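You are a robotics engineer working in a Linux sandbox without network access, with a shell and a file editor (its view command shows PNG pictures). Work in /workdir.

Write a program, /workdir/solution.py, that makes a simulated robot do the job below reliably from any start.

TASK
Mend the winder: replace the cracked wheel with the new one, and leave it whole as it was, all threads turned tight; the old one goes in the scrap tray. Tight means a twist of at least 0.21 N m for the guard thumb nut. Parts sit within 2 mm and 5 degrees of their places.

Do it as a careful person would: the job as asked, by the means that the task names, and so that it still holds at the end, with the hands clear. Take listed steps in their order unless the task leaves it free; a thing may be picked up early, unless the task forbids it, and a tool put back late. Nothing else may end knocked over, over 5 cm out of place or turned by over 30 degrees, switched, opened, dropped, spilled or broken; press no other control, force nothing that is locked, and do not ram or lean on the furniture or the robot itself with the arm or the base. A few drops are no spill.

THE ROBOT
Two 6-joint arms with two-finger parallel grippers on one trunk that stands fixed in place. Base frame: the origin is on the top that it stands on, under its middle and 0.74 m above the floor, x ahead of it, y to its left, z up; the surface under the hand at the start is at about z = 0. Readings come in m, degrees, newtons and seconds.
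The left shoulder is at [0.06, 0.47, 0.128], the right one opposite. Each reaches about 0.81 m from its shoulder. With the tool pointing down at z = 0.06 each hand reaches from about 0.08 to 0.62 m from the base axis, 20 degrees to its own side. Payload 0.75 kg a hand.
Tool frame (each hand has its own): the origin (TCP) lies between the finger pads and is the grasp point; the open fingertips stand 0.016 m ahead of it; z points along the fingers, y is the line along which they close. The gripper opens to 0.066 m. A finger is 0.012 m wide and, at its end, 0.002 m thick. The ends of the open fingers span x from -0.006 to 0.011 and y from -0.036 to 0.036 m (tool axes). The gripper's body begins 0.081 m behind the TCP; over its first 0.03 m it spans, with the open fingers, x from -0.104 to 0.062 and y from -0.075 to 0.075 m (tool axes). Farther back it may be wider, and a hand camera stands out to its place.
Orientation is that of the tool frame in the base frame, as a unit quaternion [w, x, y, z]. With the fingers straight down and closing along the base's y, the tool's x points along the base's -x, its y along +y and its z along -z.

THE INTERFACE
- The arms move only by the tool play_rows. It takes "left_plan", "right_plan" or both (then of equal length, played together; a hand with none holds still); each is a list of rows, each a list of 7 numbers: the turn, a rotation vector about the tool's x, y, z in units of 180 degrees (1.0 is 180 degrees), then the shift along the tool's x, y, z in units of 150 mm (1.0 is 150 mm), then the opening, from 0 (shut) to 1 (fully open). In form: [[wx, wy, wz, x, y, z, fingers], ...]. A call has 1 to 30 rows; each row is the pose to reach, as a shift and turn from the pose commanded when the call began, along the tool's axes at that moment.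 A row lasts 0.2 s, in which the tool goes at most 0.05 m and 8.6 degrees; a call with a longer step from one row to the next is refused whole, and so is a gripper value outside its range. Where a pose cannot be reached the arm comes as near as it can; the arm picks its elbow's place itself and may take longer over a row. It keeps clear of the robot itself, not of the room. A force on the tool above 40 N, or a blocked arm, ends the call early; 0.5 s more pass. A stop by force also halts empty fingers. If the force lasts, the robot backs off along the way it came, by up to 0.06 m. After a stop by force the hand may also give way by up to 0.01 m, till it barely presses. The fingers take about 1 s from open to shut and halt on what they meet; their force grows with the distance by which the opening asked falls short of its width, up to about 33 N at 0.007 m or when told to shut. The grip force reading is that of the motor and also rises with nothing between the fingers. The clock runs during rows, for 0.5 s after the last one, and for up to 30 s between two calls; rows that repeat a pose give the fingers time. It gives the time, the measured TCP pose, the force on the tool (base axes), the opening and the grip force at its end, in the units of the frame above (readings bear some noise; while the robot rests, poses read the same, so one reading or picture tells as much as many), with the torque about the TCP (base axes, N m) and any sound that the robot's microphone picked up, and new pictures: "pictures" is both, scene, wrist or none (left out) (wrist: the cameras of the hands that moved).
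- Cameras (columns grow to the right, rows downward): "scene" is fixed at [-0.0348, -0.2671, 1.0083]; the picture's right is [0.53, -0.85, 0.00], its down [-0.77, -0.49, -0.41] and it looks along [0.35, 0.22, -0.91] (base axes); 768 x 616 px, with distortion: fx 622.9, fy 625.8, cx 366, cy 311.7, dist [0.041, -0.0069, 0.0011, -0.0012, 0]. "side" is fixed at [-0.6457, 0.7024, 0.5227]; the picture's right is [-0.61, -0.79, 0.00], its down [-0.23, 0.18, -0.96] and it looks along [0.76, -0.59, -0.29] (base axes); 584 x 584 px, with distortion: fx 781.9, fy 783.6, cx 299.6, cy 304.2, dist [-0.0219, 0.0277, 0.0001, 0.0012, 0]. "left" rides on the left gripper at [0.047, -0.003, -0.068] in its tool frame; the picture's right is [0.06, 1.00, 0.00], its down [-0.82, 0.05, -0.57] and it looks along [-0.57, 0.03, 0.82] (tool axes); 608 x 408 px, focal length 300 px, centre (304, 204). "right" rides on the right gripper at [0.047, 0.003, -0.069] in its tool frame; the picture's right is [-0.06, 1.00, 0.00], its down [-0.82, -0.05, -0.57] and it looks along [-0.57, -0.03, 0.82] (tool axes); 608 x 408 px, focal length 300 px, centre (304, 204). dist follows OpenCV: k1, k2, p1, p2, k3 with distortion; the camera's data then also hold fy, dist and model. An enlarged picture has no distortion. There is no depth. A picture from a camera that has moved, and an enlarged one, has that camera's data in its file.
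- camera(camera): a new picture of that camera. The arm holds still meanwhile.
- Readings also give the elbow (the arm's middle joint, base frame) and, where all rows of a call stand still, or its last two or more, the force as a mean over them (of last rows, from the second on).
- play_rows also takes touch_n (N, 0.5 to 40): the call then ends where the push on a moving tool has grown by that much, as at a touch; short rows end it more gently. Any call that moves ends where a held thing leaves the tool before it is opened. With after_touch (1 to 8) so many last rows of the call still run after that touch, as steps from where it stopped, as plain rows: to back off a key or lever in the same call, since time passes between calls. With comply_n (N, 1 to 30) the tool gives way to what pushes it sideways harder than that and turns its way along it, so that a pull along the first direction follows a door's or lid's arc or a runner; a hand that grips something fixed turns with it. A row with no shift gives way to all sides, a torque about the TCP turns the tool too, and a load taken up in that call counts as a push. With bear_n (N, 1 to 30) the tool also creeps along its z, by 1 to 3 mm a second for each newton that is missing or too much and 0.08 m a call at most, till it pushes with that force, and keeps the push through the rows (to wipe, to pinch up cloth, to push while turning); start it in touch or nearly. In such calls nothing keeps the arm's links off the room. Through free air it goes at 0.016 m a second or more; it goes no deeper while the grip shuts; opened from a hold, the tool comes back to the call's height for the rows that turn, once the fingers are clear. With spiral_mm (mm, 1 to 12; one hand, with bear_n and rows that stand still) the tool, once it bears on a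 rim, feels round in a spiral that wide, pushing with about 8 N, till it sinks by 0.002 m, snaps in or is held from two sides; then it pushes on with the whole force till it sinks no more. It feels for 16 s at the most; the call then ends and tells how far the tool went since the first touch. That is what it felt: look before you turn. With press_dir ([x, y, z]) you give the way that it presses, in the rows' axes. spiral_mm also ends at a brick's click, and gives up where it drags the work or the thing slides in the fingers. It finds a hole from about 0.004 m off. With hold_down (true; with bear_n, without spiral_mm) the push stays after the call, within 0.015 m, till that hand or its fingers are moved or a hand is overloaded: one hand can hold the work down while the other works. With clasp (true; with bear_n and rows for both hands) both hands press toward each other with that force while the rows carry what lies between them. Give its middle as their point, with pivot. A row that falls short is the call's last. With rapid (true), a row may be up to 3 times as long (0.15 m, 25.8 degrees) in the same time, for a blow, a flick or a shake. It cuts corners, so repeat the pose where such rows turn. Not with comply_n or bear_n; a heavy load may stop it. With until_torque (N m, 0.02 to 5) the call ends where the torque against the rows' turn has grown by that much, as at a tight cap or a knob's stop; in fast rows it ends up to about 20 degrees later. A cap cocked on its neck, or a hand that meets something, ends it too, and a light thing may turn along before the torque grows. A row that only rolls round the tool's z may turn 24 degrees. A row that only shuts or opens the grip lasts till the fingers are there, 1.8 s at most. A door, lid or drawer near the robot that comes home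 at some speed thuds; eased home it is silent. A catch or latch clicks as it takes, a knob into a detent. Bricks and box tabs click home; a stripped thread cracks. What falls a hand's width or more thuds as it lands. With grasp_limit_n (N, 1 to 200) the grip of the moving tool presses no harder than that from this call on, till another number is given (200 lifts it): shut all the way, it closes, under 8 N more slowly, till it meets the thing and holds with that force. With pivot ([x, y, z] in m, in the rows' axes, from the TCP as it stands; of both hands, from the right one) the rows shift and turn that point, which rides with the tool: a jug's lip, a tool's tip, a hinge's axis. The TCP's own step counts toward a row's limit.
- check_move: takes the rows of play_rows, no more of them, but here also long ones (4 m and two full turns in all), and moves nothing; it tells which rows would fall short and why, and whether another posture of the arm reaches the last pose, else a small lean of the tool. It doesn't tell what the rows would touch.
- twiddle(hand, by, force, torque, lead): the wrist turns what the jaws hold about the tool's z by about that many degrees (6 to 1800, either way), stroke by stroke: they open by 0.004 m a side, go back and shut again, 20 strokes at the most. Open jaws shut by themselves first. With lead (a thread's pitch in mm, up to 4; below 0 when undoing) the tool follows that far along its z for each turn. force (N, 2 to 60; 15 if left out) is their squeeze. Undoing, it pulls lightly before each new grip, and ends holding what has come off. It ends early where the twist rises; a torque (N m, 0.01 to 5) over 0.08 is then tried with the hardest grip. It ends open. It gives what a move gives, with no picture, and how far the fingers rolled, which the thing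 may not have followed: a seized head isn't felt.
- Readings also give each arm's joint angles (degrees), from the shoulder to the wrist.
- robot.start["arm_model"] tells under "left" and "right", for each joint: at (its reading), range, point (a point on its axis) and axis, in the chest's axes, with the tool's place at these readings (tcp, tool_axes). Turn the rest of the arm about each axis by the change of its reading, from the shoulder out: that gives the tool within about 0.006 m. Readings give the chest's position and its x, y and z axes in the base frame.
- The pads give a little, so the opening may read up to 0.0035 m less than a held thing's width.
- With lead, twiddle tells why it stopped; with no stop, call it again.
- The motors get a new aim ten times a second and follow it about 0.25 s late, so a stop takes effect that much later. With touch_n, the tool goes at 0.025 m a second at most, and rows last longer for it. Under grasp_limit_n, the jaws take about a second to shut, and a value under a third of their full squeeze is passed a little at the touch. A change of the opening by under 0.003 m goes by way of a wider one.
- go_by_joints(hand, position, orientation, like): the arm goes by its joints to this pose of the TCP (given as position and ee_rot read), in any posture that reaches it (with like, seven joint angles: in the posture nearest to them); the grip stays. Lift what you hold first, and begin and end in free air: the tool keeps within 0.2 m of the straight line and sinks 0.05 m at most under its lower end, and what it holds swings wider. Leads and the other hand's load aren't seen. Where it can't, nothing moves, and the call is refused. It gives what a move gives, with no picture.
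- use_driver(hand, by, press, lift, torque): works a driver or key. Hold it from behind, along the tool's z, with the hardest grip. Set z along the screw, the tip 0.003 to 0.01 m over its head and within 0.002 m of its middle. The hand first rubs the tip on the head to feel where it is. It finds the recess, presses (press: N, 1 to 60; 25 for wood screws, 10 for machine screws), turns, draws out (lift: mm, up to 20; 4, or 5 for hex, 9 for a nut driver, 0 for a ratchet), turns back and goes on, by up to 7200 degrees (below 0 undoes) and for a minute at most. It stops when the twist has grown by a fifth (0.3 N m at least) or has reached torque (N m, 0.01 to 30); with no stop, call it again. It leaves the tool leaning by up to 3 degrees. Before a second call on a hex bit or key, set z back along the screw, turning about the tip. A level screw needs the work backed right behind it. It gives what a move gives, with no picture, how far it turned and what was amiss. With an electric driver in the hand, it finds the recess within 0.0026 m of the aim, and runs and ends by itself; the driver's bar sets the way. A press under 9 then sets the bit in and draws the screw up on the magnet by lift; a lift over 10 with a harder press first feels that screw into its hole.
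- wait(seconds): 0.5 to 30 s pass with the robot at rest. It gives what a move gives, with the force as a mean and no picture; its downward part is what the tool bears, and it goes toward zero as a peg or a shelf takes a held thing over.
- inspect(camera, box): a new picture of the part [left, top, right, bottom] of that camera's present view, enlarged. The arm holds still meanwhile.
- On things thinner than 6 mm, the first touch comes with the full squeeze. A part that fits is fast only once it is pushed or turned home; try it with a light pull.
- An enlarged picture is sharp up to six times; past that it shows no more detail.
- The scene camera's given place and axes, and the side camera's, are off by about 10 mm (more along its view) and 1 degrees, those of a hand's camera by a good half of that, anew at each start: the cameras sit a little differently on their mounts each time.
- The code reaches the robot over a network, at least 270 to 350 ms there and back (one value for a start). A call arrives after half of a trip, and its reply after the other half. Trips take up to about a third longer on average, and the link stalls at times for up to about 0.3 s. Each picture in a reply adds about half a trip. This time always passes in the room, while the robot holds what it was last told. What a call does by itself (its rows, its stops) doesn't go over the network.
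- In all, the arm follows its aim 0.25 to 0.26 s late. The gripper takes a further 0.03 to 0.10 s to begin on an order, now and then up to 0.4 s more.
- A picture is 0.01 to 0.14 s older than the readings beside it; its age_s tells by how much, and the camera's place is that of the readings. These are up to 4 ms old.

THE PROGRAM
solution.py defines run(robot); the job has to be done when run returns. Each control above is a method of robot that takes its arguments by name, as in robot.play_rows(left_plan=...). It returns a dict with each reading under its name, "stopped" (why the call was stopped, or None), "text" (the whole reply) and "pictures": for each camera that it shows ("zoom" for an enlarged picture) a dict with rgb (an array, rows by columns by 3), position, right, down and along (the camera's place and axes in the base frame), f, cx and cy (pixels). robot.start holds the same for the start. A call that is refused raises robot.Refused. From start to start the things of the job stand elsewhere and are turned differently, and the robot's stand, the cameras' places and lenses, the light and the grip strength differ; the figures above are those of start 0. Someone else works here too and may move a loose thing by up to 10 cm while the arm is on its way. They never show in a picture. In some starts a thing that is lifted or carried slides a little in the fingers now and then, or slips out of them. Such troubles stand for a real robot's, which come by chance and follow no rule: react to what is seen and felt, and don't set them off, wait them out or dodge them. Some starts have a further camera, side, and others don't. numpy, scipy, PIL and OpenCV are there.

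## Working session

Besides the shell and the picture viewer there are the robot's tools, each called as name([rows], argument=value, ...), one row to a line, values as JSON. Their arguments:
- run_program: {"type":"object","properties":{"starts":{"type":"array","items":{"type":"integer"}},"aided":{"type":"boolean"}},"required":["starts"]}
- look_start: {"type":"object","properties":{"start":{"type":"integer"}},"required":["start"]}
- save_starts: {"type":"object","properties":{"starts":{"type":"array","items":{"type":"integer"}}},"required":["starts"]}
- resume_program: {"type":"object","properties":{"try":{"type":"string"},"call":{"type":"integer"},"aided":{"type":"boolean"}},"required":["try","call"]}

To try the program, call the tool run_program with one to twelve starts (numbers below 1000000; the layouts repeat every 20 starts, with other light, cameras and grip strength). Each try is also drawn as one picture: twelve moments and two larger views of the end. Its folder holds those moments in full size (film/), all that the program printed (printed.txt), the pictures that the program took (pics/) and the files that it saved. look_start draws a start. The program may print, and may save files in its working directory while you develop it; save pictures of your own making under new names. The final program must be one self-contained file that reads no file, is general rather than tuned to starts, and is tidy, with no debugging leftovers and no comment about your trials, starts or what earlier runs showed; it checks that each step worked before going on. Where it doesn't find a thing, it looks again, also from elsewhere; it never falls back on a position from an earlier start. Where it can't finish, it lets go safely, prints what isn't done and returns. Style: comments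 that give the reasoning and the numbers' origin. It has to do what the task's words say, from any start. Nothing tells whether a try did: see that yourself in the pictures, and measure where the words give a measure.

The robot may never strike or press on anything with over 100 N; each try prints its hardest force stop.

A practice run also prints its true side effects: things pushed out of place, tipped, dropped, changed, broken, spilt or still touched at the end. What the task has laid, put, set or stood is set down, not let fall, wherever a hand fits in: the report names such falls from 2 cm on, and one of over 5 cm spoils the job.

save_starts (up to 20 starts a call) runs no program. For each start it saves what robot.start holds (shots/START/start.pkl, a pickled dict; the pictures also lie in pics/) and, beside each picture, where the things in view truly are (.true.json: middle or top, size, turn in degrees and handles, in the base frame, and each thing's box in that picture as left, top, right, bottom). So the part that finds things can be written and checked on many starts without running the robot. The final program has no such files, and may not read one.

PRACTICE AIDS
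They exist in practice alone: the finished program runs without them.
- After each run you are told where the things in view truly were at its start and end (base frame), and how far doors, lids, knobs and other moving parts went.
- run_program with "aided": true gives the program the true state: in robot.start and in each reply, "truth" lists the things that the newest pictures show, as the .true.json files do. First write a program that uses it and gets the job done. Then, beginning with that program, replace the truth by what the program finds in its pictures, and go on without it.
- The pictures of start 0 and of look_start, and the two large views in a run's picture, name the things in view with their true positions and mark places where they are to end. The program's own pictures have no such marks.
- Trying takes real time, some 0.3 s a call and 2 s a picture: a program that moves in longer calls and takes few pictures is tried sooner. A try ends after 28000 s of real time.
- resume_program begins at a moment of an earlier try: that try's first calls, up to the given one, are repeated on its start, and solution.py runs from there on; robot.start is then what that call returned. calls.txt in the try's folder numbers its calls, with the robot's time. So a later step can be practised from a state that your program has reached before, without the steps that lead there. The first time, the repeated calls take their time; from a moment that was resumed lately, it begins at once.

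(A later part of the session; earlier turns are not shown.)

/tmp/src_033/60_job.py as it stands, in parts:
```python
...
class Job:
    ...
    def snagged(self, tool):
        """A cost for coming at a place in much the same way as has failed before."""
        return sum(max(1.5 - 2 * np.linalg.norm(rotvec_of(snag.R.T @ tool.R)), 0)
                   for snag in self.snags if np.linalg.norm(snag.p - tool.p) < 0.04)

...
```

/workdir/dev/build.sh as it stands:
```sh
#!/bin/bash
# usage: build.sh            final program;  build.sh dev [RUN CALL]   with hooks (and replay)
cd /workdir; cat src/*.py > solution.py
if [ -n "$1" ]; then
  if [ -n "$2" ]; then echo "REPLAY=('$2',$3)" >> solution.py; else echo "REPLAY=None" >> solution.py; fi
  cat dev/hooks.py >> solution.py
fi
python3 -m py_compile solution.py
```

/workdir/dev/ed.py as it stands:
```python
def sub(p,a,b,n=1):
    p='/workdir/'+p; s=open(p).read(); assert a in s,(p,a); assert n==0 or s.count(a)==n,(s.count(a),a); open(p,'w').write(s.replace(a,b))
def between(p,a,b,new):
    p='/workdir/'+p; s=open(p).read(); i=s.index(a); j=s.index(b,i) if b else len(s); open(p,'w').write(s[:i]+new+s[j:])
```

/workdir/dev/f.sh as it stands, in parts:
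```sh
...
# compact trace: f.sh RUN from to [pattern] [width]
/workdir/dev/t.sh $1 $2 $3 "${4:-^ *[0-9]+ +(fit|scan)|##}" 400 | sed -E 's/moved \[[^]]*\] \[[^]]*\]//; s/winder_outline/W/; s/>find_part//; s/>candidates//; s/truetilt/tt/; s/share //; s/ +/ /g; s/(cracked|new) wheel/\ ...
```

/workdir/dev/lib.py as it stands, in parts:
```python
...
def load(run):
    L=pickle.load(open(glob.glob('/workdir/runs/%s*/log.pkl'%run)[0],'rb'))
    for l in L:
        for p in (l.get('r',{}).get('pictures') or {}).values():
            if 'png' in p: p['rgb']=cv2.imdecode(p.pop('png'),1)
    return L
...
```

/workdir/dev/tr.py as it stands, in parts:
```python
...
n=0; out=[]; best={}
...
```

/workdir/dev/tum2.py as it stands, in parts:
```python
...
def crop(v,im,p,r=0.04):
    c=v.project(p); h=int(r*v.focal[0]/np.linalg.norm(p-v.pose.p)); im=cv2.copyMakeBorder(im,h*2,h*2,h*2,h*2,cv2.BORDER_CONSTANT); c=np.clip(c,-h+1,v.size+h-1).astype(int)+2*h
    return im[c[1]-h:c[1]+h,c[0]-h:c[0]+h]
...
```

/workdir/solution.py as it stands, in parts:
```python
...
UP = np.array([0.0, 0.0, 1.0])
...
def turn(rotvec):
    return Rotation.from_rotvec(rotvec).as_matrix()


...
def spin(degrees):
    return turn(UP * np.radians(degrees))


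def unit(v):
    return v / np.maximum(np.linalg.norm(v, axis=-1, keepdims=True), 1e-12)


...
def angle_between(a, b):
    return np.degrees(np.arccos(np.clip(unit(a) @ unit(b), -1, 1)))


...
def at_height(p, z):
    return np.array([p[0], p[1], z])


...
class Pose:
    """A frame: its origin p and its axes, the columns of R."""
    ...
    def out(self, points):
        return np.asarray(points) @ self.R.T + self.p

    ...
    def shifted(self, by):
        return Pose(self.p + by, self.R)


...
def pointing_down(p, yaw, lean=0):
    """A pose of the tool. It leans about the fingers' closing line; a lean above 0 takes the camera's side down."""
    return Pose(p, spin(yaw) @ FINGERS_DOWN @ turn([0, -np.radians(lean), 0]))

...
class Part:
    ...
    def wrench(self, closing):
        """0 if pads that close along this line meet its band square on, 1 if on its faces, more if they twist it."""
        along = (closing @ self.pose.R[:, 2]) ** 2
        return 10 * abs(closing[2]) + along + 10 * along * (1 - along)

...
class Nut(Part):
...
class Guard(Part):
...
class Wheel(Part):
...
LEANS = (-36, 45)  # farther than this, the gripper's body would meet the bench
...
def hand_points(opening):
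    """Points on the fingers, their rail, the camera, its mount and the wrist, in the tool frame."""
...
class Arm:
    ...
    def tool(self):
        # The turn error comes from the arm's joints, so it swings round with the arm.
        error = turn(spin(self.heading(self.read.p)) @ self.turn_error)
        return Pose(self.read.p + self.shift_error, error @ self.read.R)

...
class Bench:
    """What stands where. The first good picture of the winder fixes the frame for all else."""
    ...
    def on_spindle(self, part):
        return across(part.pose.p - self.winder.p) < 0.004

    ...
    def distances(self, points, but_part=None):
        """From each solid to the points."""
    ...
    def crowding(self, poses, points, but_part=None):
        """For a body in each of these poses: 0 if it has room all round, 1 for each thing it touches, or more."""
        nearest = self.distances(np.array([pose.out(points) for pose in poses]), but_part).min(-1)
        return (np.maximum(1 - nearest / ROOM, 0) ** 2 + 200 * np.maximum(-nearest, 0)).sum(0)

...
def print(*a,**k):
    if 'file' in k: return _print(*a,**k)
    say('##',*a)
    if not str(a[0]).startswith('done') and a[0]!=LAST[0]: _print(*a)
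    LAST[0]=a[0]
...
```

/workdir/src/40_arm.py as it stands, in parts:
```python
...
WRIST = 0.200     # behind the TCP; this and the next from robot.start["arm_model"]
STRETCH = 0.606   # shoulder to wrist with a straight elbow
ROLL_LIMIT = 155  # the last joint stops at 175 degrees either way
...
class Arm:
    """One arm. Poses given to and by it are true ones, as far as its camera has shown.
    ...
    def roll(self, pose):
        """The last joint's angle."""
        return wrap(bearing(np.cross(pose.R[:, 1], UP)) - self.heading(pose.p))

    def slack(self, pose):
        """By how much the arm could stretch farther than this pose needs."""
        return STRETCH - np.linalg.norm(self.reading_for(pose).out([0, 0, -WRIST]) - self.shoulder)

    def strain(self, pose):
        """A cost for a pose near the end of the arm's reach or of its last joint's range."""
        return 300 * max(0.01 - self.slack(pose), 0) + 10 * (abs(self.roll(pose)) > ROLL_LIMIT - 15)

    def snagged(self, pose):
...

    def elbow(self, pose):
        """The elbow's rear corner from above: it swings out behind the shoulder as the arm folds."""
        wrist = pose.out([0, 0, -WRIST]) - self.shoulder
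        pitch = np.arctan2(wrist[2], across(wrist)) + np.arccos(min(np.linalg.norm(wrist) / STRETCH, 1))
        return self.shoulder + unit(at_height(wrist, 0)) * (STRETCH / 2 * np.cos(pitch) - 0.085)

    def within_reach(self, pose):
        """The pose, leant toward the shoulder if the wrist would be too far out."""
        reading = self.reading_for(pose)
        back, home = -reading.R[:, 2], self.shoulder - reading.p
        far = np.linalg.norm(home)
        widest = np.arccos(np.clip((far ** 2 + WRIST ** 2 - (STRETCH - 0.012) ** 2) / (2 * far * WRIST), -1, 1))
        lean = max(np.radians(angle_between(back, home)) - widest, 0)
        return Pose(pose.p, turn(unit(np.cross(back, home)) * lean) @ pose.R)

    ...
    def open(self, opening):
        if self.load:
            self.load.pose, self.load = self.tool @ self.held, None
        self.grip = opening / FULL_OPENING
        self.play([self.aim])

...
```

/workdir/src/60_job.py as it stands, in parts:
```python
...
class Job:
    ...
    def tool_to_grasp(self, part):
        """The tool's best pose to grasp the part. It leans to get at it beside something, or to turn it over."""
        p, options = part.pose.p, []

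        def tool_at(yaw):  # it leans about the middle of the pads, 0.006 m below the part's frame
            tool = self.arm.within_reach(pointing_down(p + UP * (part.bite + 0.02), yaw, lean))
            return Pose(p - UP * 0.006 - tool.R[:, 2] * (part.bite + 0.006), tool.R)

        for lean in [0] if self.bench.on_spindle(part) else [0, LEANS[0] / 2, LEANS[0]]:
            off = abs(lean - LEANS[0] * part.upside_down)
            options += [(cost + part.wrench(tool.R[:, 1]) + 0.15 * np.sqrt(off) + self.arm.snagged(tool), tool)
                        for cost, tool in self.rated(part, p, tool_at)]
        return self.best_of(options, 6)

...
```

View /workdir/view/m.jpg

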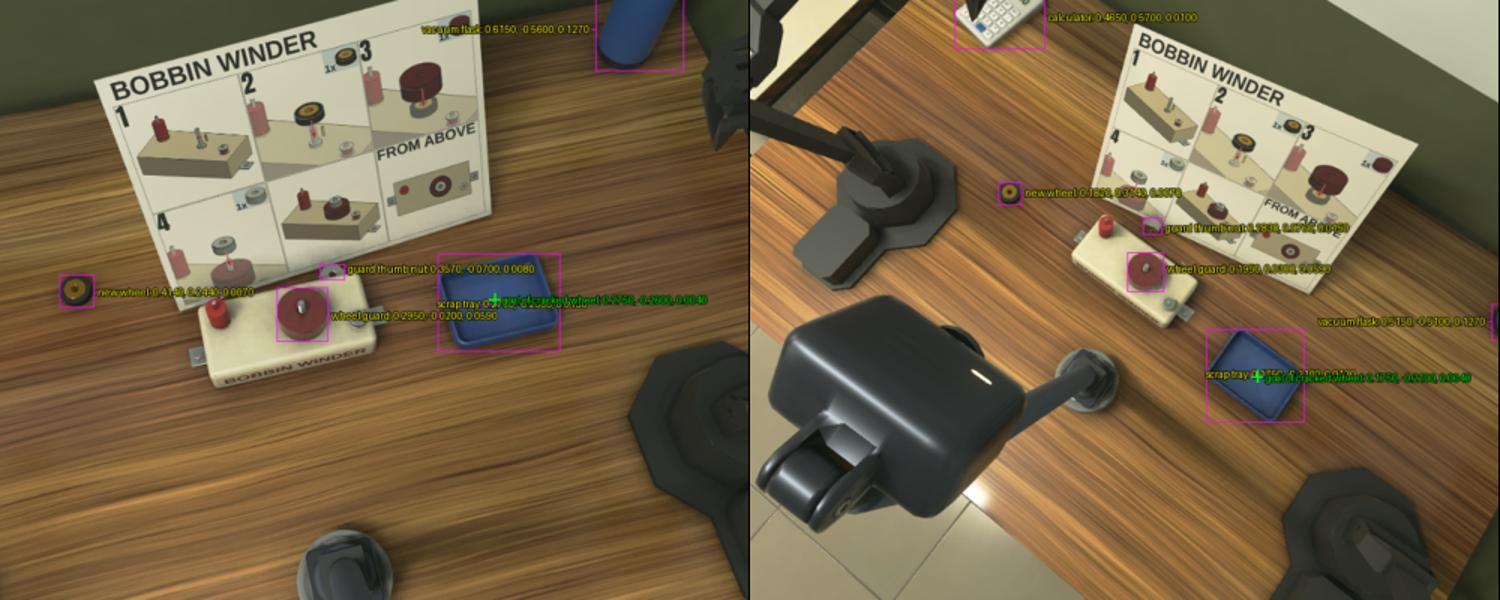

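```bash
cd /workdir && cat > /tmp/e96.py <<'EOF'
import sys; sys.path.append('/workdir/dev')
from ed import *
sub('src/40_arm.py','''        """A cost for a pose near the end of the arm's reach or of its last joint's range."""
        return 300 * max(0.01 - self.slack(pose), 0) + 10 * (abs(self.roll(pose)) > ROLL_LIMIT - 15)
''','''        """A cost for a pose near the end of the arm's reach or of its last joint's range, or with a straight wrist.

        A straight wrist locks, as its two roll joints are then in line; the hand must be free to rise, too.
        """
        straight = angle_between(self.limbs(pose.shifted(UP * 0.025))[1], pose.R[:, 2]) < 18
        return 300 * max(0.01 - self.slack(pose), 0) + 10 * (straight or abs(self.roll(pose)) > ROLL_LIMIT - 15)
''')
between('src/40_arm.py','    def elbow(self, pose):','    def within_reach','''    def limbs(self, pose):
        """The directions of the upper arm and the forearm, which are about equally long."""
        wrist = pose.out([0, 0, -WRIST]) - self.shoulder
        fold = unit(np.cross(wrist, UP)) * np.arccos(min(np.linalg.norm(wrist) / STRETCH, 1))
        return turn(fold) @ unit(wrist), turn(-fold) @ unit(wrist)

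    def elbow(self, pose):
        """The elbow's rear corner from above: it swings out behind the shoulder as the arm folds."""
        upper, fore = self.limbs(pose)
        return self.shoulder + STRETCH / 2 * at_height(upper, 0) - 0.085 * unit(at_height(upper + fore, 0))

''')
EOF
cp -r src /tmp/src_e95 && python3 /tmp/e96.py && dev/build.sh && cat > /tmp/limb.py <<'EOF'
import sys,pickle,glob,numpy as np
sys.path.append('/workdir'); sys.path.append('/workdir/keep')
import solution as S, final_c as C
from scipy.spatial.transform import Rotation
L=pickle.load(open('runs/047_start315/log.pkl','rb'))
def mk(M):
    a=M.Arm.__new__(M.Arm); a.shoulder=np.array([0.06,0.47,0.128]); return a
a,c=mk(S),mk(C); E=[];D=[]
for l in L:
    r=l['r']
    if l['call']=='play_rows':
        w,x,y,z=r['left_ee_rot']; P=S.Pose(r['left_position'],Rotation.from_quat([x,y,z,w]).as_matrix())
        E.append((S.angle_between(a.limbs(P)[1],P.R[:,2]),r['left_joint angles'][5])); D.append(np.abs(a.elbow(P)-c.elbow(P)).max())
E=np.array(E); d=E[:,0]-np.abs(E[:,1]); print(np.percentile(d,[0,5,50,95,100]),max(D),E[:,1].min())
for d in sorted(glob.glob('runs/047_*')):
    L=pickle.load(open(d+'/log.pkl','rb'))
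    q=[(l['n'],l['where'].split('>')[-2],min(l['r'][s+'_joint angles'][5] for s in ('left','right'))) for l in L if l['call']=='play_rows' and l['where'].endswith(('put_down>open','shut_on>open'))]
    print(d[-3:],[x for x in q if x[2]<25],'short',[l['n'] for l in L if l['call']=='play_rows' and 'as far as the arm can' in l['r']['text']])
EOF
python3 /tmp/limb.py
```

```text
[-2.08774526 -0.0790965   0.64227018  1.11521277  1.33994506] 1.3877787807814457e-16 9.6
300 [] short [856]
301 [] short []
303 [(484, 'put_down', 16.1), (528, 'put_down', 17.1)] short []
305 [(430, 'put_down', 21.2)] short []
306 [(328, 'put_down', 12.4)] short []
307 [(288, 'put_down', -19.3)] short [289, 296, 298]
309 [(247, 'put_down', 20.5), (281, 'put_down', 20.5), (819, 'put_down', 12.8)] short []
310 [] short []
311 [] short []
313 [] short []
315 [] short []
317 [] short []
```

```bash
cd /workdir && cat > /tmp/corner.py <<'EOF'
import sys,numpy as np
sys.path.append('/workdir')
import solution as S
from solution import *
def setup(W,leaf,yaw,new):
    b=Bench.__new__(Bench); nut,g,o,n=Nut(),Guard(),Wheel('cracked wheel',old_tyre),Wheel('new wheel',new_tyre); b.parts=[nut,g,o,n]
    b.winder=Pose((*W,0)); b.leaflet=Pose((*leaf,0),spin(yaw+90)); b.tray=Pose((W[0]-0.02,W[1]-0.24,0))
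    g.pose=Pose((*W,g.seated_top)); o.pose=Pose((*W,o.seated_top)); n.pose=Pose((*new,0.013)); return b,nut
mount=np.array([0.047,0,-0.068])
names='body lugs spool bobbin spindle pin tray leaf tr1 tr2 b1 b2 g o n'.split()
for tag,args,p,ty in (('301',((0.295,-0.02),(0.473,-0.075),-84,(0.414,0.244)),(0.357,-0.07,0.015),None),('313',((0.195,0.03),(0.404,0.014),-79,(0.182,0.314)),(0.283,0.076,0.015),12)):
    b,nut=setup(*args); part=nut if ty is None else nut.tumbled; p=np.array(p)
    part.pose=Pose(p) if ty is None else Pose(p,spin(ty)@turn([0,np.pi/2,0]))
    pts=np.vstack([hand_points(part.opening),np.linspace(mount,[part.radius,0,0.005],12)]); out=[]
    for lean in (27,18,9,0,-9,-18,-27,-36):
      for side in (0,-12,12,-24,24):
        for yaw in range(-180,180,10):
            R=pointing_down(p,yaw,lean).R@turn([np.radians(side),0,0]); t=Pose(p-UP*0.006-R[:,2]*(part.bite+0.006),R)
            c=b.crowding([t.shifted(UP*z) for z in (0,0.025,0.05)],pts,part).max(); d=b.distances(t.out(pts),part).min(-1)
            out.append((round(c+part.wrench(R[:,1]),2),round(c,2),lean,side,yaw,{k:int(v*1000) for k,v in zip(names,d) if v<0.015}))
    print(tag)
    for lab,f in (('now',lambda o:o[2] in (0,-18,-36) and o[3]==0),('more leans',lambda o:o[3]==0),('side',lambda o:True)):
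        for o in sorted(filter(f,out),key=lambda o:o[0])[:3]: print(' ',lab,o)
EOF
python3 /tmp/corner.py; python3 dev/tr.py 047:313 170 700 | cut -c1-120 | uniq -c | head -50
```

```text
301
  now (np.float64(6.73), np.float64(6.73), 0, 0, -180, {'body': -2, 'pin': 11, 'leaf': -9, 'g': 5})
  now (np.float64(7.41), np.float64(7.41), 0, 0, 170, {'body': -6, 'leaf': -9, 'g': 14})
  now (np.float64(7.45), np.float64(7.45), 0, 0, 160, {'body': -8, 'spindle': 9, 'leaf': -7})
  more leans (np.float64(6.73), np.float64(6.73), 0, 0, -180, {'body': -2, 'pin': 11, 'leaf': -9, 'g': 5})
  more leans (np.float64(7.04), np.float64(7.04), -9, 0, 170, {'body': -8, 'spindle': 10, 'leaf': -4, 'g': 6})
  more leans (np.float64(7.39), np.float64(7.39), -9, 0, -180, {'body': -7, 'pin': 4, 'leaf': 0, 'g': -2, 'o': 6})
  side (np.float64(6.73), np.float64(6.73), 0, 0, -180, {'body': -2, 'pin': 11, 'leaf': -9, 'g': 5})
  side (np.float64(7.04), np.float64(7.04), -9, 0, 170, {'body': -8, 'spindle': 10, 'leaf': -4, 'g': 6})
  side (np.float64(7.37), np.float64(4.87), -9, 12, 170, {'body': -4, 'pin': 11, 'leaf': -1, 'g': 2, 'o': 13})
313
  now (np.float64(5.58), np.float64(5.56), -18, 0, -170, {'body': 0, 'spool': 2, 'spindle': 5, 'leaf': -3, 'g': 1, 'o': 9})
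  now (np.float64(5.75), np.float64(5.29), -18, 0, -180, {'body': 2, 'spool': 12, 'leaf': -7, 'g': 1, 'o': 13})
  now (np.float64(6.26), np.float64(6.24), 0, 0, -170, {'body': 12, 'spindle': 14, 'leaf': -14})
  more leans (np.float64(4.04), np.float64(4.03), -9, 0, -170, {'body': 5, 'spool': 10, 'spindle': 1, 'leaf': -4, 'g': 14})
  more leans (np.float64(4.39), np.float64(3.93), -9, 0, -180, {'body': 11, 'spool': 12, 'leaf': -8})
  more leans (np.float64(4.87), np.float64(4.41), 18, 0, 0, {'body': -1, 'spool': 12, 'leaf': -3, 'g': 5, 'o': 14})
  side (np.float64(4.04), np.float64(4.03), -9, 0, -170, {'body': 5, 'spool': 10, 'spindle': 1, 'leaf': -4, 'g': 14})
  side (np.float64(4.39), np.float64(3.93), -9, 0, -180, {'body': 11, 'spool': 12, 'leaf': -8})
  side (np.float64(4.87), np.float64(4.41), 18, 0, 0, {'body': -1, 'spool': 12, 'leaf': -3, 'g': 5, 'o': 14})
      1 ## fell [88 46 15] 90
      1 182 nut 0.45 [94 49 13] t1 ERR [6 3 -10] tt 90
      1 191 T  thumb nut 0.54 at [85 46 25] t90 y10 ERR [-3 0 10] true 90 12.0
      1 197 T  thumb nut 0.58 at [91 47 19] t90 y10 ERR [3 1 4] true 90 12.0
      1 210 T  thumb nut 0.59 at [89 46 19] t90 y10 ERR [ 1 -0 4] true 90 12.0
      1 215 T  thumb nut 0.42 at [84 47 8] t90 y10 ERR [-4 1 -7] true 90 12.0
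      1 ## there is no room for the left hand; trying again
      1 234 T  thumb nut 0.55 at [84 46 28] t90 y14 ERR [-4 -0 13] true 90 12.0
      1 240 T  thumb nut 0.61 at [88 45 10] t90 y14 ERR [-0 -1 -5] true 90 12.0
      1 241 nut 0.51 [90 45 12] t0 ERR [2 -1 -11] tt 90
      1 ## there is no room for the left hand; trying again
      1 263 T  thumb nut 0.55 at [84 46 28] t90 y14 ERR [-4 -0 13] true 90 12.0
      1 269 T  thumb nut 0.58 at [88 52 14] t90 y14 ERR [-0 6 -1] true 90 12.0
      1 ## there is no room for the left hand; trying again
      1 287 T  thumb nut 0.57 at [86 47 26] t84 y10 ERR [-2 1 11] true 90 12.0
      1 293 T  thumb nut 0.56 at [89 52 16] t90 y10 ERR [1 6 1] true 90 12.0
      1 294 nut 0.50 [90 52 21] t0 ERR [2 6 -1] tt 90
      1 ## there is no room for the left hand; trying again
      1 311 T  thumb nut 0.54 at [85 46 25] t90 y10 ERR [-3 0 10] true 90 12.0
      1 323 T  thumb nut 0.58 at [88 56 12] t90 y10 ERR [-0 10 -3] true 90 12.0
      1 324 nut 0.51 [91 55 21] t0 ERR [3 9 -2] tt 90
      1 ## there is no room for the left hand; trying again
      1 341 T  thumb nut 0.54 at [85 46 25] t90 y10 ERR [-3 0 10] true 90 12.0
      1 347 T  thumb nut 0.53 at [88 56 12] t90 y12 ERR [-0 10 -3] true 90 12.0
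      1 348 nut 0.49 [91 56 18] t0 ERR [3 10 -4] tt 90
      1 ## there is no room for the left hand; trying again
      1 365 T  thumb nut 0.57 at [86 47 26] t84 y10 ERR [-2 1 11] true 90 12.0
      1 377 T  thumb nut 0.42 at [89 59 20] t90 y16 ERR [ 1 13 5] true 90 12.0
      1 ## there is no room for the left hand; trying again
      1 386 nut 0.45 [94 49 13] t1 ERR [6 3 -10] tt 90
      1 395 T  thumb nut 0.55 at [85 46 25] t90 y10 ERR [-3 0 10] true 90 12.0
      1 401 T  thumb nut 0.50 at [87 60 16] t90 y14 ERR [-1 14 1] true 90 12.0
      1 402 nut 0.46 [89 61 21] t0 ERR [1 15 -1] tt 90
      1 ## there is no room for the left hand; trying again
      1 410 nut 0.46 [94 49 13] t1 ERR [6 3 -10] tt 90
      1 419 T  thumb nut 0.55 at [85 46 25] t90 y10 ERR [-3 0 10] true 90 12.0
      1 431 T  thumb nut 0.56 at [88 48 16] t90 y14 ERR [0 2 0] true 90 12.0
      1 ## there is no room for the left hand; trying again
      1 449 T  thumb nut 0.55 at [82 45 32] t90 y14 ERR [-6 -1 17] true 90 12.0
      1 485 T  thumb nut 0.48 at [-235 -22 19] t90 y18 ERR [-323 -68 4] true 90 12.0
      1 494 <lambd 0.96 
      1 ## there is no room for the right hand; trying again
      1 512 T  thumb nut 0.55 at [82 45 32] t90 y14 ERR [-6 -1 17] true 90 12.0
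      1 548 T  thumb nut 0.47 at [-235 -22 16] t90 y20 ERR [-323 -68 1] true 90 12.0
      1 ## there is no room for the right hand; trying again
      1 567 T  thumb nut 0.55 at [82 45 32] t90 y14 ERR [-6 -1 17] true 90 12.0
      1 600 nut 0.53 [-243 -26 19] t0 ERR [-331 -72 -3] tt 90
      1 604 T  thumb nut 0.49 at [-237 -23 16] t84 y20 ERR [-325 -69 1] true 90 12.0
      1 ## there is no room for the right hand; trying again
      1 624 T  thumb nut 0.55 at [82 45 32] t90 y14 ERR [-6 -1 17] true 90 12.0
```

```bash
cd /workdir && cat > /tmp/e97.py <<'EOF'
import sys; sys.path.append('/workdir/dev')
from ed import *
sub('src/60_job.py','''        for lean in [0] if self.bench.on_spindle(part) else [0, LEANS[0] / 2, LEANS[0]]:
            off = abs(lean - LEANS[0] * part.upside_down)
            options += [(cost + part.wrench(tool.R[:, 1]) + 0.15 * np.sqrt(off) + self.arm.snagged(tool), tool)
''','''        for lean in [0] if self.bench.on_spindle(part) else np.linspace(0, LEANS[0], 5):
            off = abs(lean - LEANS[0] * part.upside_down)  # any other lean may call for a second grip
            options += [(cost + part.wrench(tool.R[:, 1]) + min(off, 0.5 + off / 100) + self.arm.snagged(tool), tool)
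''')
EOF
python3 /tmp/e97.py && dev/build.sh dev && cat dev/drop2.py >> solution.py && python3 -m py_compile solution.py && awk 'length>120' src/*.py
```

```text
(no output)
```

run_program(starts=[321,324,325,327,328,329,332,333,335,336,337,338], aided=true)

```text
start 321: the program ran to its end; ended at 1091 s after 726 calls; force stops 0; side effects: none; picture: runs/048_start321/film.png
truly, at the start (base frame, m): new wheel middle [0.414, 0.244, 0.007], turned 178.0 degrees; wheel guard middle [0.295, -0.02, 0.059], turned -90.0 degrees; guard thumb nut middle [0.295, -0.02, 0.079], turned -90.0 degrees; scrap tray top [0.275, -0.26, 0.004], turned -90.0 degrees; leaflet middle [0.473, -0.075, 0.133], turned -84.0 degrees; scrap tray middle [0.275, -0.26, 0.013], turned -90.0 degrees
truly, at the end (base frame, m): new wheel middle [0.414, 0.244, 0.007], turned 178.0 degrees; wheel guard middle [0.295, -0.02, 0.059], turned -92.0 degrees; guard thumb nut middle [0.03, -0.04, 0.015], turned -177.0 degrees; scrap tray top [0.275, -0.26, 0.004], turned -90.0 degrees; scrap tray middle [0.275, -0.26, 0.013], turned -90.0 degrees; flask cup middle [0.615, -0.56, 0.232], turned -90.0 degrees; vacuum flask middle [0.615, -0.56, 0.127], turned -90.0 degrees; calculator middle [0.565, 0.52, 0.01], turned -100.0 degrees
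there is no room for the right hand; trying again
there is no room for the left hand; trying again
there is no room for the right hand; trying again
fell [-265  -20   15] t90 FAILED 97
stopped, as the thumb nut can't be grasped. Not done: drops
real s 1535

start 324: the program ran to its end; ended at 1207 s after 851 calls; force stops 0; side effects: none; picture: runs/048_start324/film.png
truly, at the start (base frame, m): new wheel middle [0.169, 0.259, 0.007], turned -157.0 degrees; wheel guard middle [0.145, -0.02, 0.059], turned -90.0 degrees; guard thumb nut middle [0.145, -0.02, 0.079], turned -90.0 degrees; scrap tray top [0.125, -0.26, 0.004], turned -90.0 degrees; leaflet middle [0.369, 0.083, 0.133], turned -78.0 degrees; scrap tray middle [0.125, -0.26, 0.013], turned -90.0 degrees; flask cup middle [0.465, -0.56, 0.232], turned -90.0 degrees
truly, at the end (base frame, m): new wheel middle [0.169, 0.259, 0.007], turned -157.0 degrees; wheel guard middle [0.145, -0.02, 0.059], turned -90.0 degrees; guard thumb nut middle [0.145, -0.02, 0.079], turned -43.0 degrees; scrap tray top [0.125, -0.26, 0.004], turned -90.0 degrees; flask cup middle [0.465, -0.56, 0.232], turned -90.0 degrees; vacuum flask middle [0.465, -0.56, 0.127], turned -90.0 degrees; calculator middle [0.415, 0.52, 0.01], turned -100.0 degrees; scrap tray middle [0.125, -0.26, 0.013], turned -90.0 degrees; leaflet middle [0.369, 0.083, 0.133], turned -78.0 degrees
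the thumb nut slipped out of the fingers; trying again
fell [-21  48  54] t180 U t90 ok 94 +165
fell [  92 -185    8] t180 U t90 t0 ok 259 +168
fell [-45  12  54] t0 ok 427 +86
the nut bears 0.42 N m
fell [ 16 -35  61] t90 t180 t90 t0 513 +334
real s 1221

start 325: the program ran to its end; ended at 1216 s after 898 calls; force stops 0; side effects: none; picture: runs/048_start325/film.png
truly, at the start (base frame, m): new wheel middle [0.158, 0.1, 0.007], turned 173.0 degrees; wheel guard middle [0.295, 0.03, 0.059], turned -90.0 degrees; guard thumb nut middle [0.295, 0.03, 0.079], turned -90.0 degrees; scrap tray top [0.275, -0.21, 0.004], turned -90.0 degrees; scrap tray middle [0.275, -0.21, 0.013], turned -90.0 degrees; leaflet middle [0.513, -0.011, 0.133], turned -76.0 degrees
truly, at the end (base frame, m): new wheel middle [0.158, 0.1, 0.007], turned 173.0 degrees; wheel guard middle [0.295, 0.03, 0.059], turned -90.0 degrees; guard thumb nut middle [0.295, 0.03, 0.079], turned -33.0 degrees; scrap tray top [0.275, -0.21, 0.004], turned -90.0 degrees; flask cup middle [0.615, -0.51, 0.232], turned -90.0 degrees; scrap tray middle [0.275, -0.21, 0.013], turned -90.0 degrees; vacuum flask middle [0.615, -0.51, 0.127], turned -90.0 degrees
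fell [-42  -7  61] t92 t180 U t90 t0 ok 106 +219
fell [39  9 61] t90 t0 ok 325 +94
fell [ 61 -61  15] t90 t180 U t90 t0 ok 419 +215
the nut bears 0.34 N m
fell [-34  75  54] t180 t90 t0 634 +260
real s 1238

start 327: the program ran to its end; ended at 969 s after 660 calls; force stops 0; side effects: none; picture: runs/048_start327/film.png
truly, at the start (base frame, m): new wheel middle [0.226, 0.306, 0.007], turned -112.0 degrees; wheel guard middle [0.145, 0.08, 0.059], turned -90.0 degrees; guard thumb nut middle [0.145, 0.08, 0.079], turned -90.0 degrees; scrap tray top [0.125, -0.16, 0.004], turned -90.0 degrees; flask cup middle [0.465, -0.46, 0.232], turned -90.0 degrees; vacuum flask middle [0.465, -0.46, 0.127], turned -90.0 degrees; leaflet middle [0.372, 0.101, 0.133], turned -90.0 degrees; calculator middle [0.415, 0.62, 0.01], turned -100.0 degrees
truly, at the end (base frame, m): new wheel middle [0.226, 0.306, 0.007], turned -112.0 degrees; wheel guard middle [0.145, 0.08, 0.059], turned -90.0 degrees; guard thumb nut middle [0.145, 0.08, 0.079], turned 33.0 degrees; scrap tray top [0.125, -0.16, 0.004], turned -90.0 degrees; flask cup middle [0.465, -0.46, 0.232], turned -90.0 degrees; vacuum flask middle [0.465, -0.46, 0.127], turned -90.0 degrees; calculator middle [0.415, 0.62, 0.01], turned -100.0 degrees; leaflet middle [0.372, 0.101, 0.133], turned -90.0 degrees; scrap tray middle [0.125, -0.16, 0.013], turned -90.0 degrees
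fell [37  3 61] t90 t0 ok 94 +157
fell [-29  31  61] t90 t180 U t90 t0 ok 251 +202
fell [42 17 54] t0 ok 453 +42
the thumb nut slipped out of the fingers; trying again
the nut bears 0.37 N m
fell [ 0  0 87] t0 495 +161
real s 1055

start 328: the program ran to its end; ended at 577 s after 356 calls; force stops 0; side effects: none; picture: runs/048_start328/film.png
truly, at the start (base frame, m): new wheel middle [0.171, 0.244, 0.007], turned 51.0 degrees; wheel guard middle [0.145, 0.03, 0.059], turned -90.0 degrees; guard thumb nut middle [0.145, 0.03, 0.079], turned -90.0 degrees; scrap tray top [0.125, -0.21, 0.004], turned -90.0 degrees; leaflet middle [0.374, -0.009, 0.133], turned -83.0 degrees; scrap tray middle [0.125, -0.21, 0.013], turned -90.0 degrees; calculator middle [0.415, 0.57, 0.01], turned -100.0 degrees; flask cup middle [0.465, -0.51, 0.232], turned -90.0 degrees
truly, at the end (base frame, m): new wheel middle [0.171, 0.244, 0.007], turned 51.0 degrees; wheel guard middle [0.145, 0.03, 0.059], turned -90.0 degrees; guard thumb nut middle [0.145, 0.03, 0.079], turned -129.0 degrees; scrap tray top [0.125, -0.21, 0.004], turned -90.0 degrees; flask cup middle [0.465, -0.51, 0.232], turned -90.0 degrees; vacuum flask middle [0.465, -0.51, 0.127], turned -90.0 degrees; scrap tray middle [0.125, -0.21, 0.013], turned -90.0 degrees
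fell [  4 -25  80] t0 ok 103 +44
fell [-16  13  80] t0 ok 147 +42
fell [-40 -18  54] t0 ok 189 +44
the nut bears 0.35 N m
fell [-172  142    8] t0 233 +119
real s 575

start 329: the program ran to its end; ended at 1091 s after 728 calls; force stops 0; side effects: none; picture: runs/048_start329/film.png
truly, at the start (base frame, m): new wheel middle [0.32, 0.323, 0.007], turned -133.0 degrees; wheel guard middle [0.245, 0.08, 0.059], turned -90.0 degrees; guard thumb nut middle [0.245, 0.08, 0.079], turned -90.0 degrees; scrap tray top [0.225, -0.16, 0.004], turned -90.0 degrees; leaflet middle [0.473, 0.049, 0.133], turned -101.0 degrees; scrap tray middle [0.225, -0.16, 0.013], turned -90.0 degrees
truly, at the end (base frame, m): new wheel middle [0.32, 0.323, 0.007], turned -133.0 degrees; wheel guard middle [0.245, 0.08, 0.059], turned -90.0 degrees; guard thumb nut middle [0.245, 0.08, 0.079], turned -102.0 degrees; scrap tray top [0.225, -0.16, 0.004], turned -90.0 degrees; flask cup middle [0.565, -0.46, 0.232], turned -90.0 degrees; vacuum flask middle [0.565, -0.46, 0.127], turned -90.0 degrees; scrap tray middle [0.225, -0.16, 0.013], turned -90.0 degrees; calculator middle [0.515, 0.62, 0.01], turned -100.0 degrees
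fell [40 60 54] t0 ok 98 +39
there is no room for the left hand; trying again
fell [113 -44  15] t90 t90 t180 U t90 t0 ok 137 +329
fell [-98  -6   8] t180 U t90 t0 ok 466 +143
the nut bears 0.37 N m
fell [-97 -99   8] t0 609 +116
real s 1198

start 332: the program ran to its end; ended at 881 s after 536 calls; force stops 0; side effects: none; picture: runs/048_start332/film.png
truly, at the start (base frame, m): new wheel middle [0.371, 0.009, 0.007], turned -52.0 degrees; wheel guard middle [0.295, 0.08, 0.059], turned -90.0 degrees; guard thumb nut middle [0.295, 0.08, 0.079], turned -90.0 degrees; scrap tray top [0.275, -0.16, 0.004], turned -90.0 degrees; scrap tray middle [0.275, -0.16, 0.013], turned -90.0 degrees; leaflet middle [0.543, 0.099, 0.133], turned -81.0 degrees
truly, at the end (base frame, m): new wheel middle [0.371, 0.009, 0.007], turned -52.0 degrees; wheel guard middle [0.295, 0.08, 0.059], turned -90.0 degrees; guard thumb nut middle [0.265, 0.165, 0.061], turned -169.0 degrees; scrap tray top [0.275, -0.16, 0.004], turned -90.0 degrees; flask cup middle [0.615, -0.46, 0.232], turned -90.0 degrees; vacuum flask middle [0.615, -0.46, 0.127], turned -90.0 degrees; scrap tray middle [0.275, -0.16, 0.013], turned -90.0 degrees
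fell [-62  80  15] t90 t0 ok 97 +87
fell [-30  85  61] t90 FAILED 184
stopped, as the thumb nut can't be grasped. Not done: drops
real s 1178

start 333: the program ran to its end; ended at 580 s after 389 calls; force stops 0; side effects: bw nut on the floor; picture: runs/048_start333/film.png
truly, at the start (base frame, m): new wheel middle [0.182, 0.314, 0.007], turned 111.0 degrees; wheel guard middle [0.195, 0.03, 0.059], turned -90.0 degrees; guard thumb nut middle [0.195, 0.03, 0.079], turned -90.0 degrees; scrap tray top [0.175, -0.21, 0.004], turned -90.0 degrees; leaflet middle [0.404, 0.014, 0.133], turned -79.0 degrees; scrap tray middle [0.175, -0.21, 0.013], turned -90.0 degrees; calculator middle [0.465, 0.57, 0.01], turned -100.0 degrees
truly, at the end (base frame, m): new wheel middle [0.182, 0.314, 0.007], turned 111.0 degrees; wheel guard middle [0.195, 0.03, 0.059], turned -90.0 degrees; guard thumb nut middle [-0.828, 0.234, -0.725], turned -11.0 degrees; scrap tray top [0.175, -0.21, 0.004], turned -90.0 degrees; flask cup middle [0.515, -0.51, 0.232], turned -90.0 degrees; vacuum flask middle [0.515, -0.51, 0.127], turned -90.0 degrees; calculator middle [0.465, 0.57, 0.01], turned -100.0 degrees; scrap tray middle [0.175, -0.21, 0.013], turned -90.0 degrees
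fell [ 8 68 54] t180 U t90 t0 ok 81 +168
fell [ 7 23 80] t0 ok 249 +43
fell [-25   4  87] t93 t0 ok 292 +86
fell [-930  187 -725] t90
real s 602

start 335: the program ran to its end; ended at 1637 s after 1047 calls; force stops 0; side effects: none; picture: runs/048_start335/film.png
truly, at the start (base frame, m): new wheel middle [0.15, 0.278, 0.007], turned -144.0 degrees; wheel guard middle [0.145, 0.08, 0.059], turned -90.0 degrees; guard thumb nut middle [0.145, 0.08, 0.079], turned -90.0 degrees; scrap tray top [0.125, -0.16, 0.004], turned -90.0 degrees; flask cup middle [0.465, -0.46, 0.232], turned -90.0 degrees; vacuum flask middle [0.465, -0.46, 0.127], turned -90.0 degrees; leaflet middle [0.373, 0.154, 0.133], turned -85.0 degrees; calculator middle [0.415, 0.62, 0.01], turned -100.0 degrees
truly, at the end (base frame, m): new wheel middle [0.15, 0.278, 0.007], turned -144.0 degrees; wheel guard middle [0.145, 0.08, 0.059], turned -90.0 degrees; guard thumb nut middle [0.274, 0.055, 0.015], turned -73.0 degrees; scrap tray top [0.125, -0.16, 0.004], turned -90.0 degrees; flask cup middle [0.465, -0.46, 0.232], turned -90.0 degrees; vacuum flask middle [0.465, -0.46, 0.127], turned -90.0 degrees; leaflet middle [0.373, 0.154, 0.133], turned -85.0 degrees; calculator middle [0.415, 0.62, 0.01], turned -100.0 degrees; scrap tray middle [0.125, -0.16, 0.013], turned -90.0 degrees
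fell [23  4 80] t0 ok 98 +44
there is no room for the left hand; trying again
the left arm fell short; trying again
fell [129 -25  15] t90 FAILED 142
stopped, as the thumb nut can't be grasped. Not done: drops
real s 2274

start 336: the program ran to its end; ended at 1424 s after 1033 calls; force stops 0; side effects: none; picture: runs/048_start336/film.png
truly, at the start (base frame, m): new wheel middle [0.072, 0.254, 0.007], turned -90.0 degrees; wheel guard middle [0.145, 0.08, 0.059], turned -90.0 degrees; guard thumb nut middle [0.145, 0.08, 0.079], turned -90.0 degrees; scrap tray top [0.125, -0.16, 0.004], turned -90.0 degrees; flask cup middle [0.465, -0.46, 0.232], turned -90.0 degrees; vacuum flask middle [0.465, -0.46, 0.127], turned -90.0 degrees; leaflet middle [0.376, 0.089, 0.133], turned -89.0 degrees
truly, at the end (base frame, m): new wheel middle [0.072, 0.254, 0.007], turned -90.0 degrees; wheel guard middle [0.145, 0.081, 0.059], turned -90.0 degrees; guard thumb nut middle [0.145, 0.08, 0.079], turned 46.0 degrees; scrap tray top [0.125, -0.16, 0.004], turned -90.0 degrees; flask cup middle [0.481, -0.458, 0.232], turned -92.0 degrees; vacuum flask middle [0.481, -0.458, 0.127], turned -92.0 degrees; calculator middle [0.415, 0.62, 0.01], turned -100.0 degrees; leaflet middle [0.376, 0.089, 0.133], turned -89.0 degrees; scrap tray middle [0.125, -0.16, 0.013], turned -90.0 degrees
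the thumb nut slipped out of the fingers; trying again
fell [-37 -10  61] t90 t180 U t90 t0 ok 107 +238
fell [ 270 -520   15] t90 t180 U t90 t0 ok 345 +233
fell [45 -7 54] t0 ok 578 +46
the nut bears 0.40 N m
fell [10 70 54] t180 t90 t0 624 +405
real s 1443

start 337: the program ran to its end; ended at 514 s after 342 calls; force stops 0; side effects: none; picture: runs/048_start337/film.png
truly, at the start (base frame, m): new wheel middle [0.289, 0.222, 0.007], turned -102.0 degrees; wheel guard middle [0.195, -0.02, 0.059], turned -90.0 degrees; guard thumb nut middle [0.195, -0.02, 0.079], turned -90.0 degrees; scrap tray top [0.175, -0.26, 0.004], turned -90.0 degrees; leaflet middle [0.371, -0.069, 0.133], turned -85.0 degrees; scrap tray middle [0.175, -0.26, 0.013], turned -90.0 degrees; flask cup middle [0.515, -0.56, 0.232], turned -90.0 degrees
truly, at the end (base frame, m): new wheel middle [0.289, 0.222, 0.007], turned -102.0 degrees; wheel guard middle [0.195, -0.021, 0.059], turned -90.0 degrees; guard thumb nut middle [0.263, -0.106, 0.008], turned 21.0 degrees; scrap tray top [0.175, -0.26, 0.004], turned -90.0 degrees; flask cup middle [0.515, -0.56, 0.232], turned -90.0 degrees; vacuum flask middle [0.515, -0.56, 0.127], turned -90.0 degrees; scrap tray middle [0.175, -0.26, 0.013], turned -90.0 degrees; calculator middle [0.465, 0.52, 0.01], turned -100.0 degrees; leaflet middle [0.372, -0.068, 0.133], turned -85.0 degrees
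fell [-16  56  54] t0 ok 96 +45
fell [-99  77   8] t0 ok 141 +36
fell [-3 20 80] t0 ok 177 +48
the right hand is caught on something; trying again
there is no room for the right hand; trying again
fell [ 68 -86   8] t180 FAILED 225
stopped, as the thumb nut doesn't get to its place. Not done: drops
real s 483

start 338: the program ran to its end; ended at 377 s after 226 calls; force stops 0; side effects: none; picture: runs/048_start338/film.png
truly, at the start (base frame, m): new wheel middle [0.162, 0.35, 0.007], turned 40.0 degrees; wheel guard middle [0.145, 0.08, 0.059], turned -90.0 degrees; guard thumb nut middle [0.145, 0.08, 0.079], turned -90.0 degrees; scrap tray top [0.125, -0.16, 0.004], turned -90.0 degrees; flask cup middle [0.465, -0.46, 0.232], turned -90.0 degrees; vacuum flask middle [0.465, -0.46, 0.127], turned -90.0 degrees; leaflet middle [0.354, 0.205, 0.133], turned -79.0 degrees; calculator middle [0.415, 0.62, 0.01], turned -100.0 degrees
truly, at the end (base frame, m): new wheel middle [0.162, 0.35, 0.007], turned 40.0 degrees; wheel guard middle [0.145, 0.08, 0.059], turned -90.0 degrees; guard thumb nut middle [0.152, 0.036, 0.061], turned 4.0 degrees; scrap tray top [0.125, -0.16, 0.004], turned -90.0 degrees; flask cup middle [0.465, -0.46, 0.232], turned -90.0 degrees; vacuum flask middle [0.465, -0.46, 0.127], turned -90.0 degrees; leaflet middle [0.354, 0.205, 0.133], turned -79.0 degrees; calculator middle [0.415, 0.62, 0.01], turned -100.0 degrees; scrap tray middle [0.125, -0.16, 0.013], turned -90.0 degrees
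there is no room for the left hand; trying again
there is no room for the right hand; trying again
there is no room for the left hand; trying again
there is no room for the right hand; trying again
there is no room for the left hand; trying again
there is no room for the right hand; trying again
there is no room for the left hand; trying again
there is no room for the right hand; trying again
there is no room for the left hand; trying again
there is no room for the right hand; trying again
fell [  7 -44  61] t90 FAILED 96
stopped, as the thumb nut can't be grasped. Not done: drops
real s 345
```

```bash
cd /workdir; python3 dev/tr.py 048:332 184 330 | cut -c1-120 | uniq -c | head -30; echo; python3 dev/tr.py 048:335 142 420 | cut -c1-120 | uniq -c | head -30; echo; python3 dev/tr.py 048:338 96 130 | cut -c1-120 | uniq -c | head -12; grep " check " runs/048_start338/trace.txt | sed -n '3,12p' | cut -c1-200
```

```text
      1 ## fell [-30  85  61] 90
      1 195 nut 0.47 [-31 83 61] t1 ERR [-1 -2 -8] tt 90
      1 204 T  thumb nut 0.64 at [-28 85 63] t90 y96 ERR [2 0 2] true 90 101.0
      1 210 T  thumb nut 0.51 at [-30 86 63] t90 y100 ERR [0 1 2] true 90 101.0
      1 211 nut 0.61 [-26 85 67] t1 ERR [4 0 -2] tt 90
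      1 217 nut 0.48 [-33 82 60] t0 ERR [-3 -3 -8] tt 90
      1 226 nut 0.49 [-31 83 61] t1 ERR [-1 -2 -8] tt 90
      1 235 T  thumb nut 0.63 at [-29 85 66] t90 y100 ERR [1 0 5] true 90 101.0
      1 241 T  thumb nut 0.51 at [-30 87 65] t90 y100 ERR [-0 2 4] true 90 101.0
      1 242 nut 0.56 [-26 86 70] t0 ERR [4 1 2] tt 90
      1 254 nut 0.49 [-29 84 68] t0 ERR [1 -2 -1] tt 90
      1 263 nut 0.50 [-31 83 61] t0 ERR [-1 -2 -7] tt 90
      1 272 T  thumb nut 0.63 at [-29 85 66] t90 y100 ERR [1 0 5] true 90 101.0
      1 278 T  thumb nut 0.50 at [-30 87 65] t90 y102 ERR [-0 2 4] true 90 101.0
      1 279 nut 0.67 [-25 85 69] t0 ERR [5 0 0] tt 90
      1 285 nut 0.53 [-28 84 65] t0 ERR [2 -1 -3] tt 90
      1 294 nut 0.49 [-30 82 60] t1 ERR [0 -3 -8] tt 90
      1 303 T  thumb nut 0.63 at [-28 85 62] t90 y96 ERR [2 0 1] true 90 101.0
      1 309 T  thumb nut 0.53 at [-29 86 62] t90 y104 ERR [1 1 1] true 90 101.0
      1 310 nut 0.59 [-26 85 68] t1 ERR [4 0 0] tt 90

      1 ## fell [129 -25  15] 90
      1 163 T  thumb nut 0.49 at [126 -25 25] t90 y20 ERR [-3 -0 10] true 90 17.0
      1 169 T  thumb nut 0.56 at [128 -26 13] t90 y16 ERR [-1 -1 -2] true 90 17.0
      1 175 T  thumb nut 0.49 at [125 -24 5] t90 y14 ERR [ -4 1 -10] true 90 17.0
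      1 189 T  thumb nut 0.39 at [122 -24 6] t90 y16 ERR [-7 0 -9] true 90 17.0
      1 196 T  thumb nut 0.47 at [129 -26 16] t90 y20 ERR [-0 -0 1] true 90 17.0
      1 ## there is no room for the left hand; trying again
      1 216 T  thumb nut 0.50 at [126 -25 25] t90 y20 ERR [-3 -0 10] true 90 17.0
      1 227 T  thumb nut 0.58 at [128 -27 21] t90 y16 ERR [-1 -2 6] true 90 17.0
      1 ## there is no room for the left hand; trying again
      1 246 T  thumb nut 0.50 at [126 -25 25] t90 y20 ERR [-3 -0 10] true 90 17.0
      1 252 T  thumb nut 0.52 at [129 -26 17] t90 y16 ERR [-0 -1 2] true 90 17.0
      1 267 T  thumb nut 0.50 at [124 -25 6] t96 y14 ERR [ -5 -0 -10] true 90 17.0
      1 ## there is no room for the left hand; trying again
      1 287 T  thumb nut 0.51 at [129 -24 18] t90 y20 ERR [0 0 3] true 90 17.0
      1 ## there is no room for the left hand; trying again
      1 303 T  thumb nut 0.42 at [132 -26 11] t90 y18 ERR [ 3 -1 -4] true 90 17.0
      1 ## there is no room for the left hand; trying again
      1 339 T  thumb nut 0.48 at [ 15 140 11] t90 y180 ERR [-114 165 -4] true 90 17.0
      1 373 T  thumb nut 0.52 at [ 7 142 19] t40 y160 ERR [-122 167 4] true 90 17.0
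      1 407 T  thumb nut 0.51 at [ 15 141 15] t90 y4 ERR [-114 166 -0] true 90 17.0
      1 417 nut 0.47 [-7 544 15] t0 ERR [-136 569 -8] tt 90

      1 ## fell [  7 -44  61] 90
      1 108 nut 0.55 [12 -48 66] t0 ERR [5 -4 -3] tt 90
      1 115 nut 0.52 [15 -47 62] t0 ERR [8 -3 -6] tt 90
      1 117 nut 0.85 [-32 -86 11] t1 ERR [-39 -42 -58] tt 90
      2 ## there is no room for the left hand; trying again
```

```bash
cd /workdir && python3 - <<'EOF'
from PIL import Image
m=Image.new('RGB',(1500,400))
for i,s in enumerate((332,335,338)): m.paste(Image.open('runs/048_start%d/film.png'%s).crop((70,600,570,1000)),(500*i,0))
m.save('view/m.jpg',quality=92)
EOF
```

```text
(no output)
```

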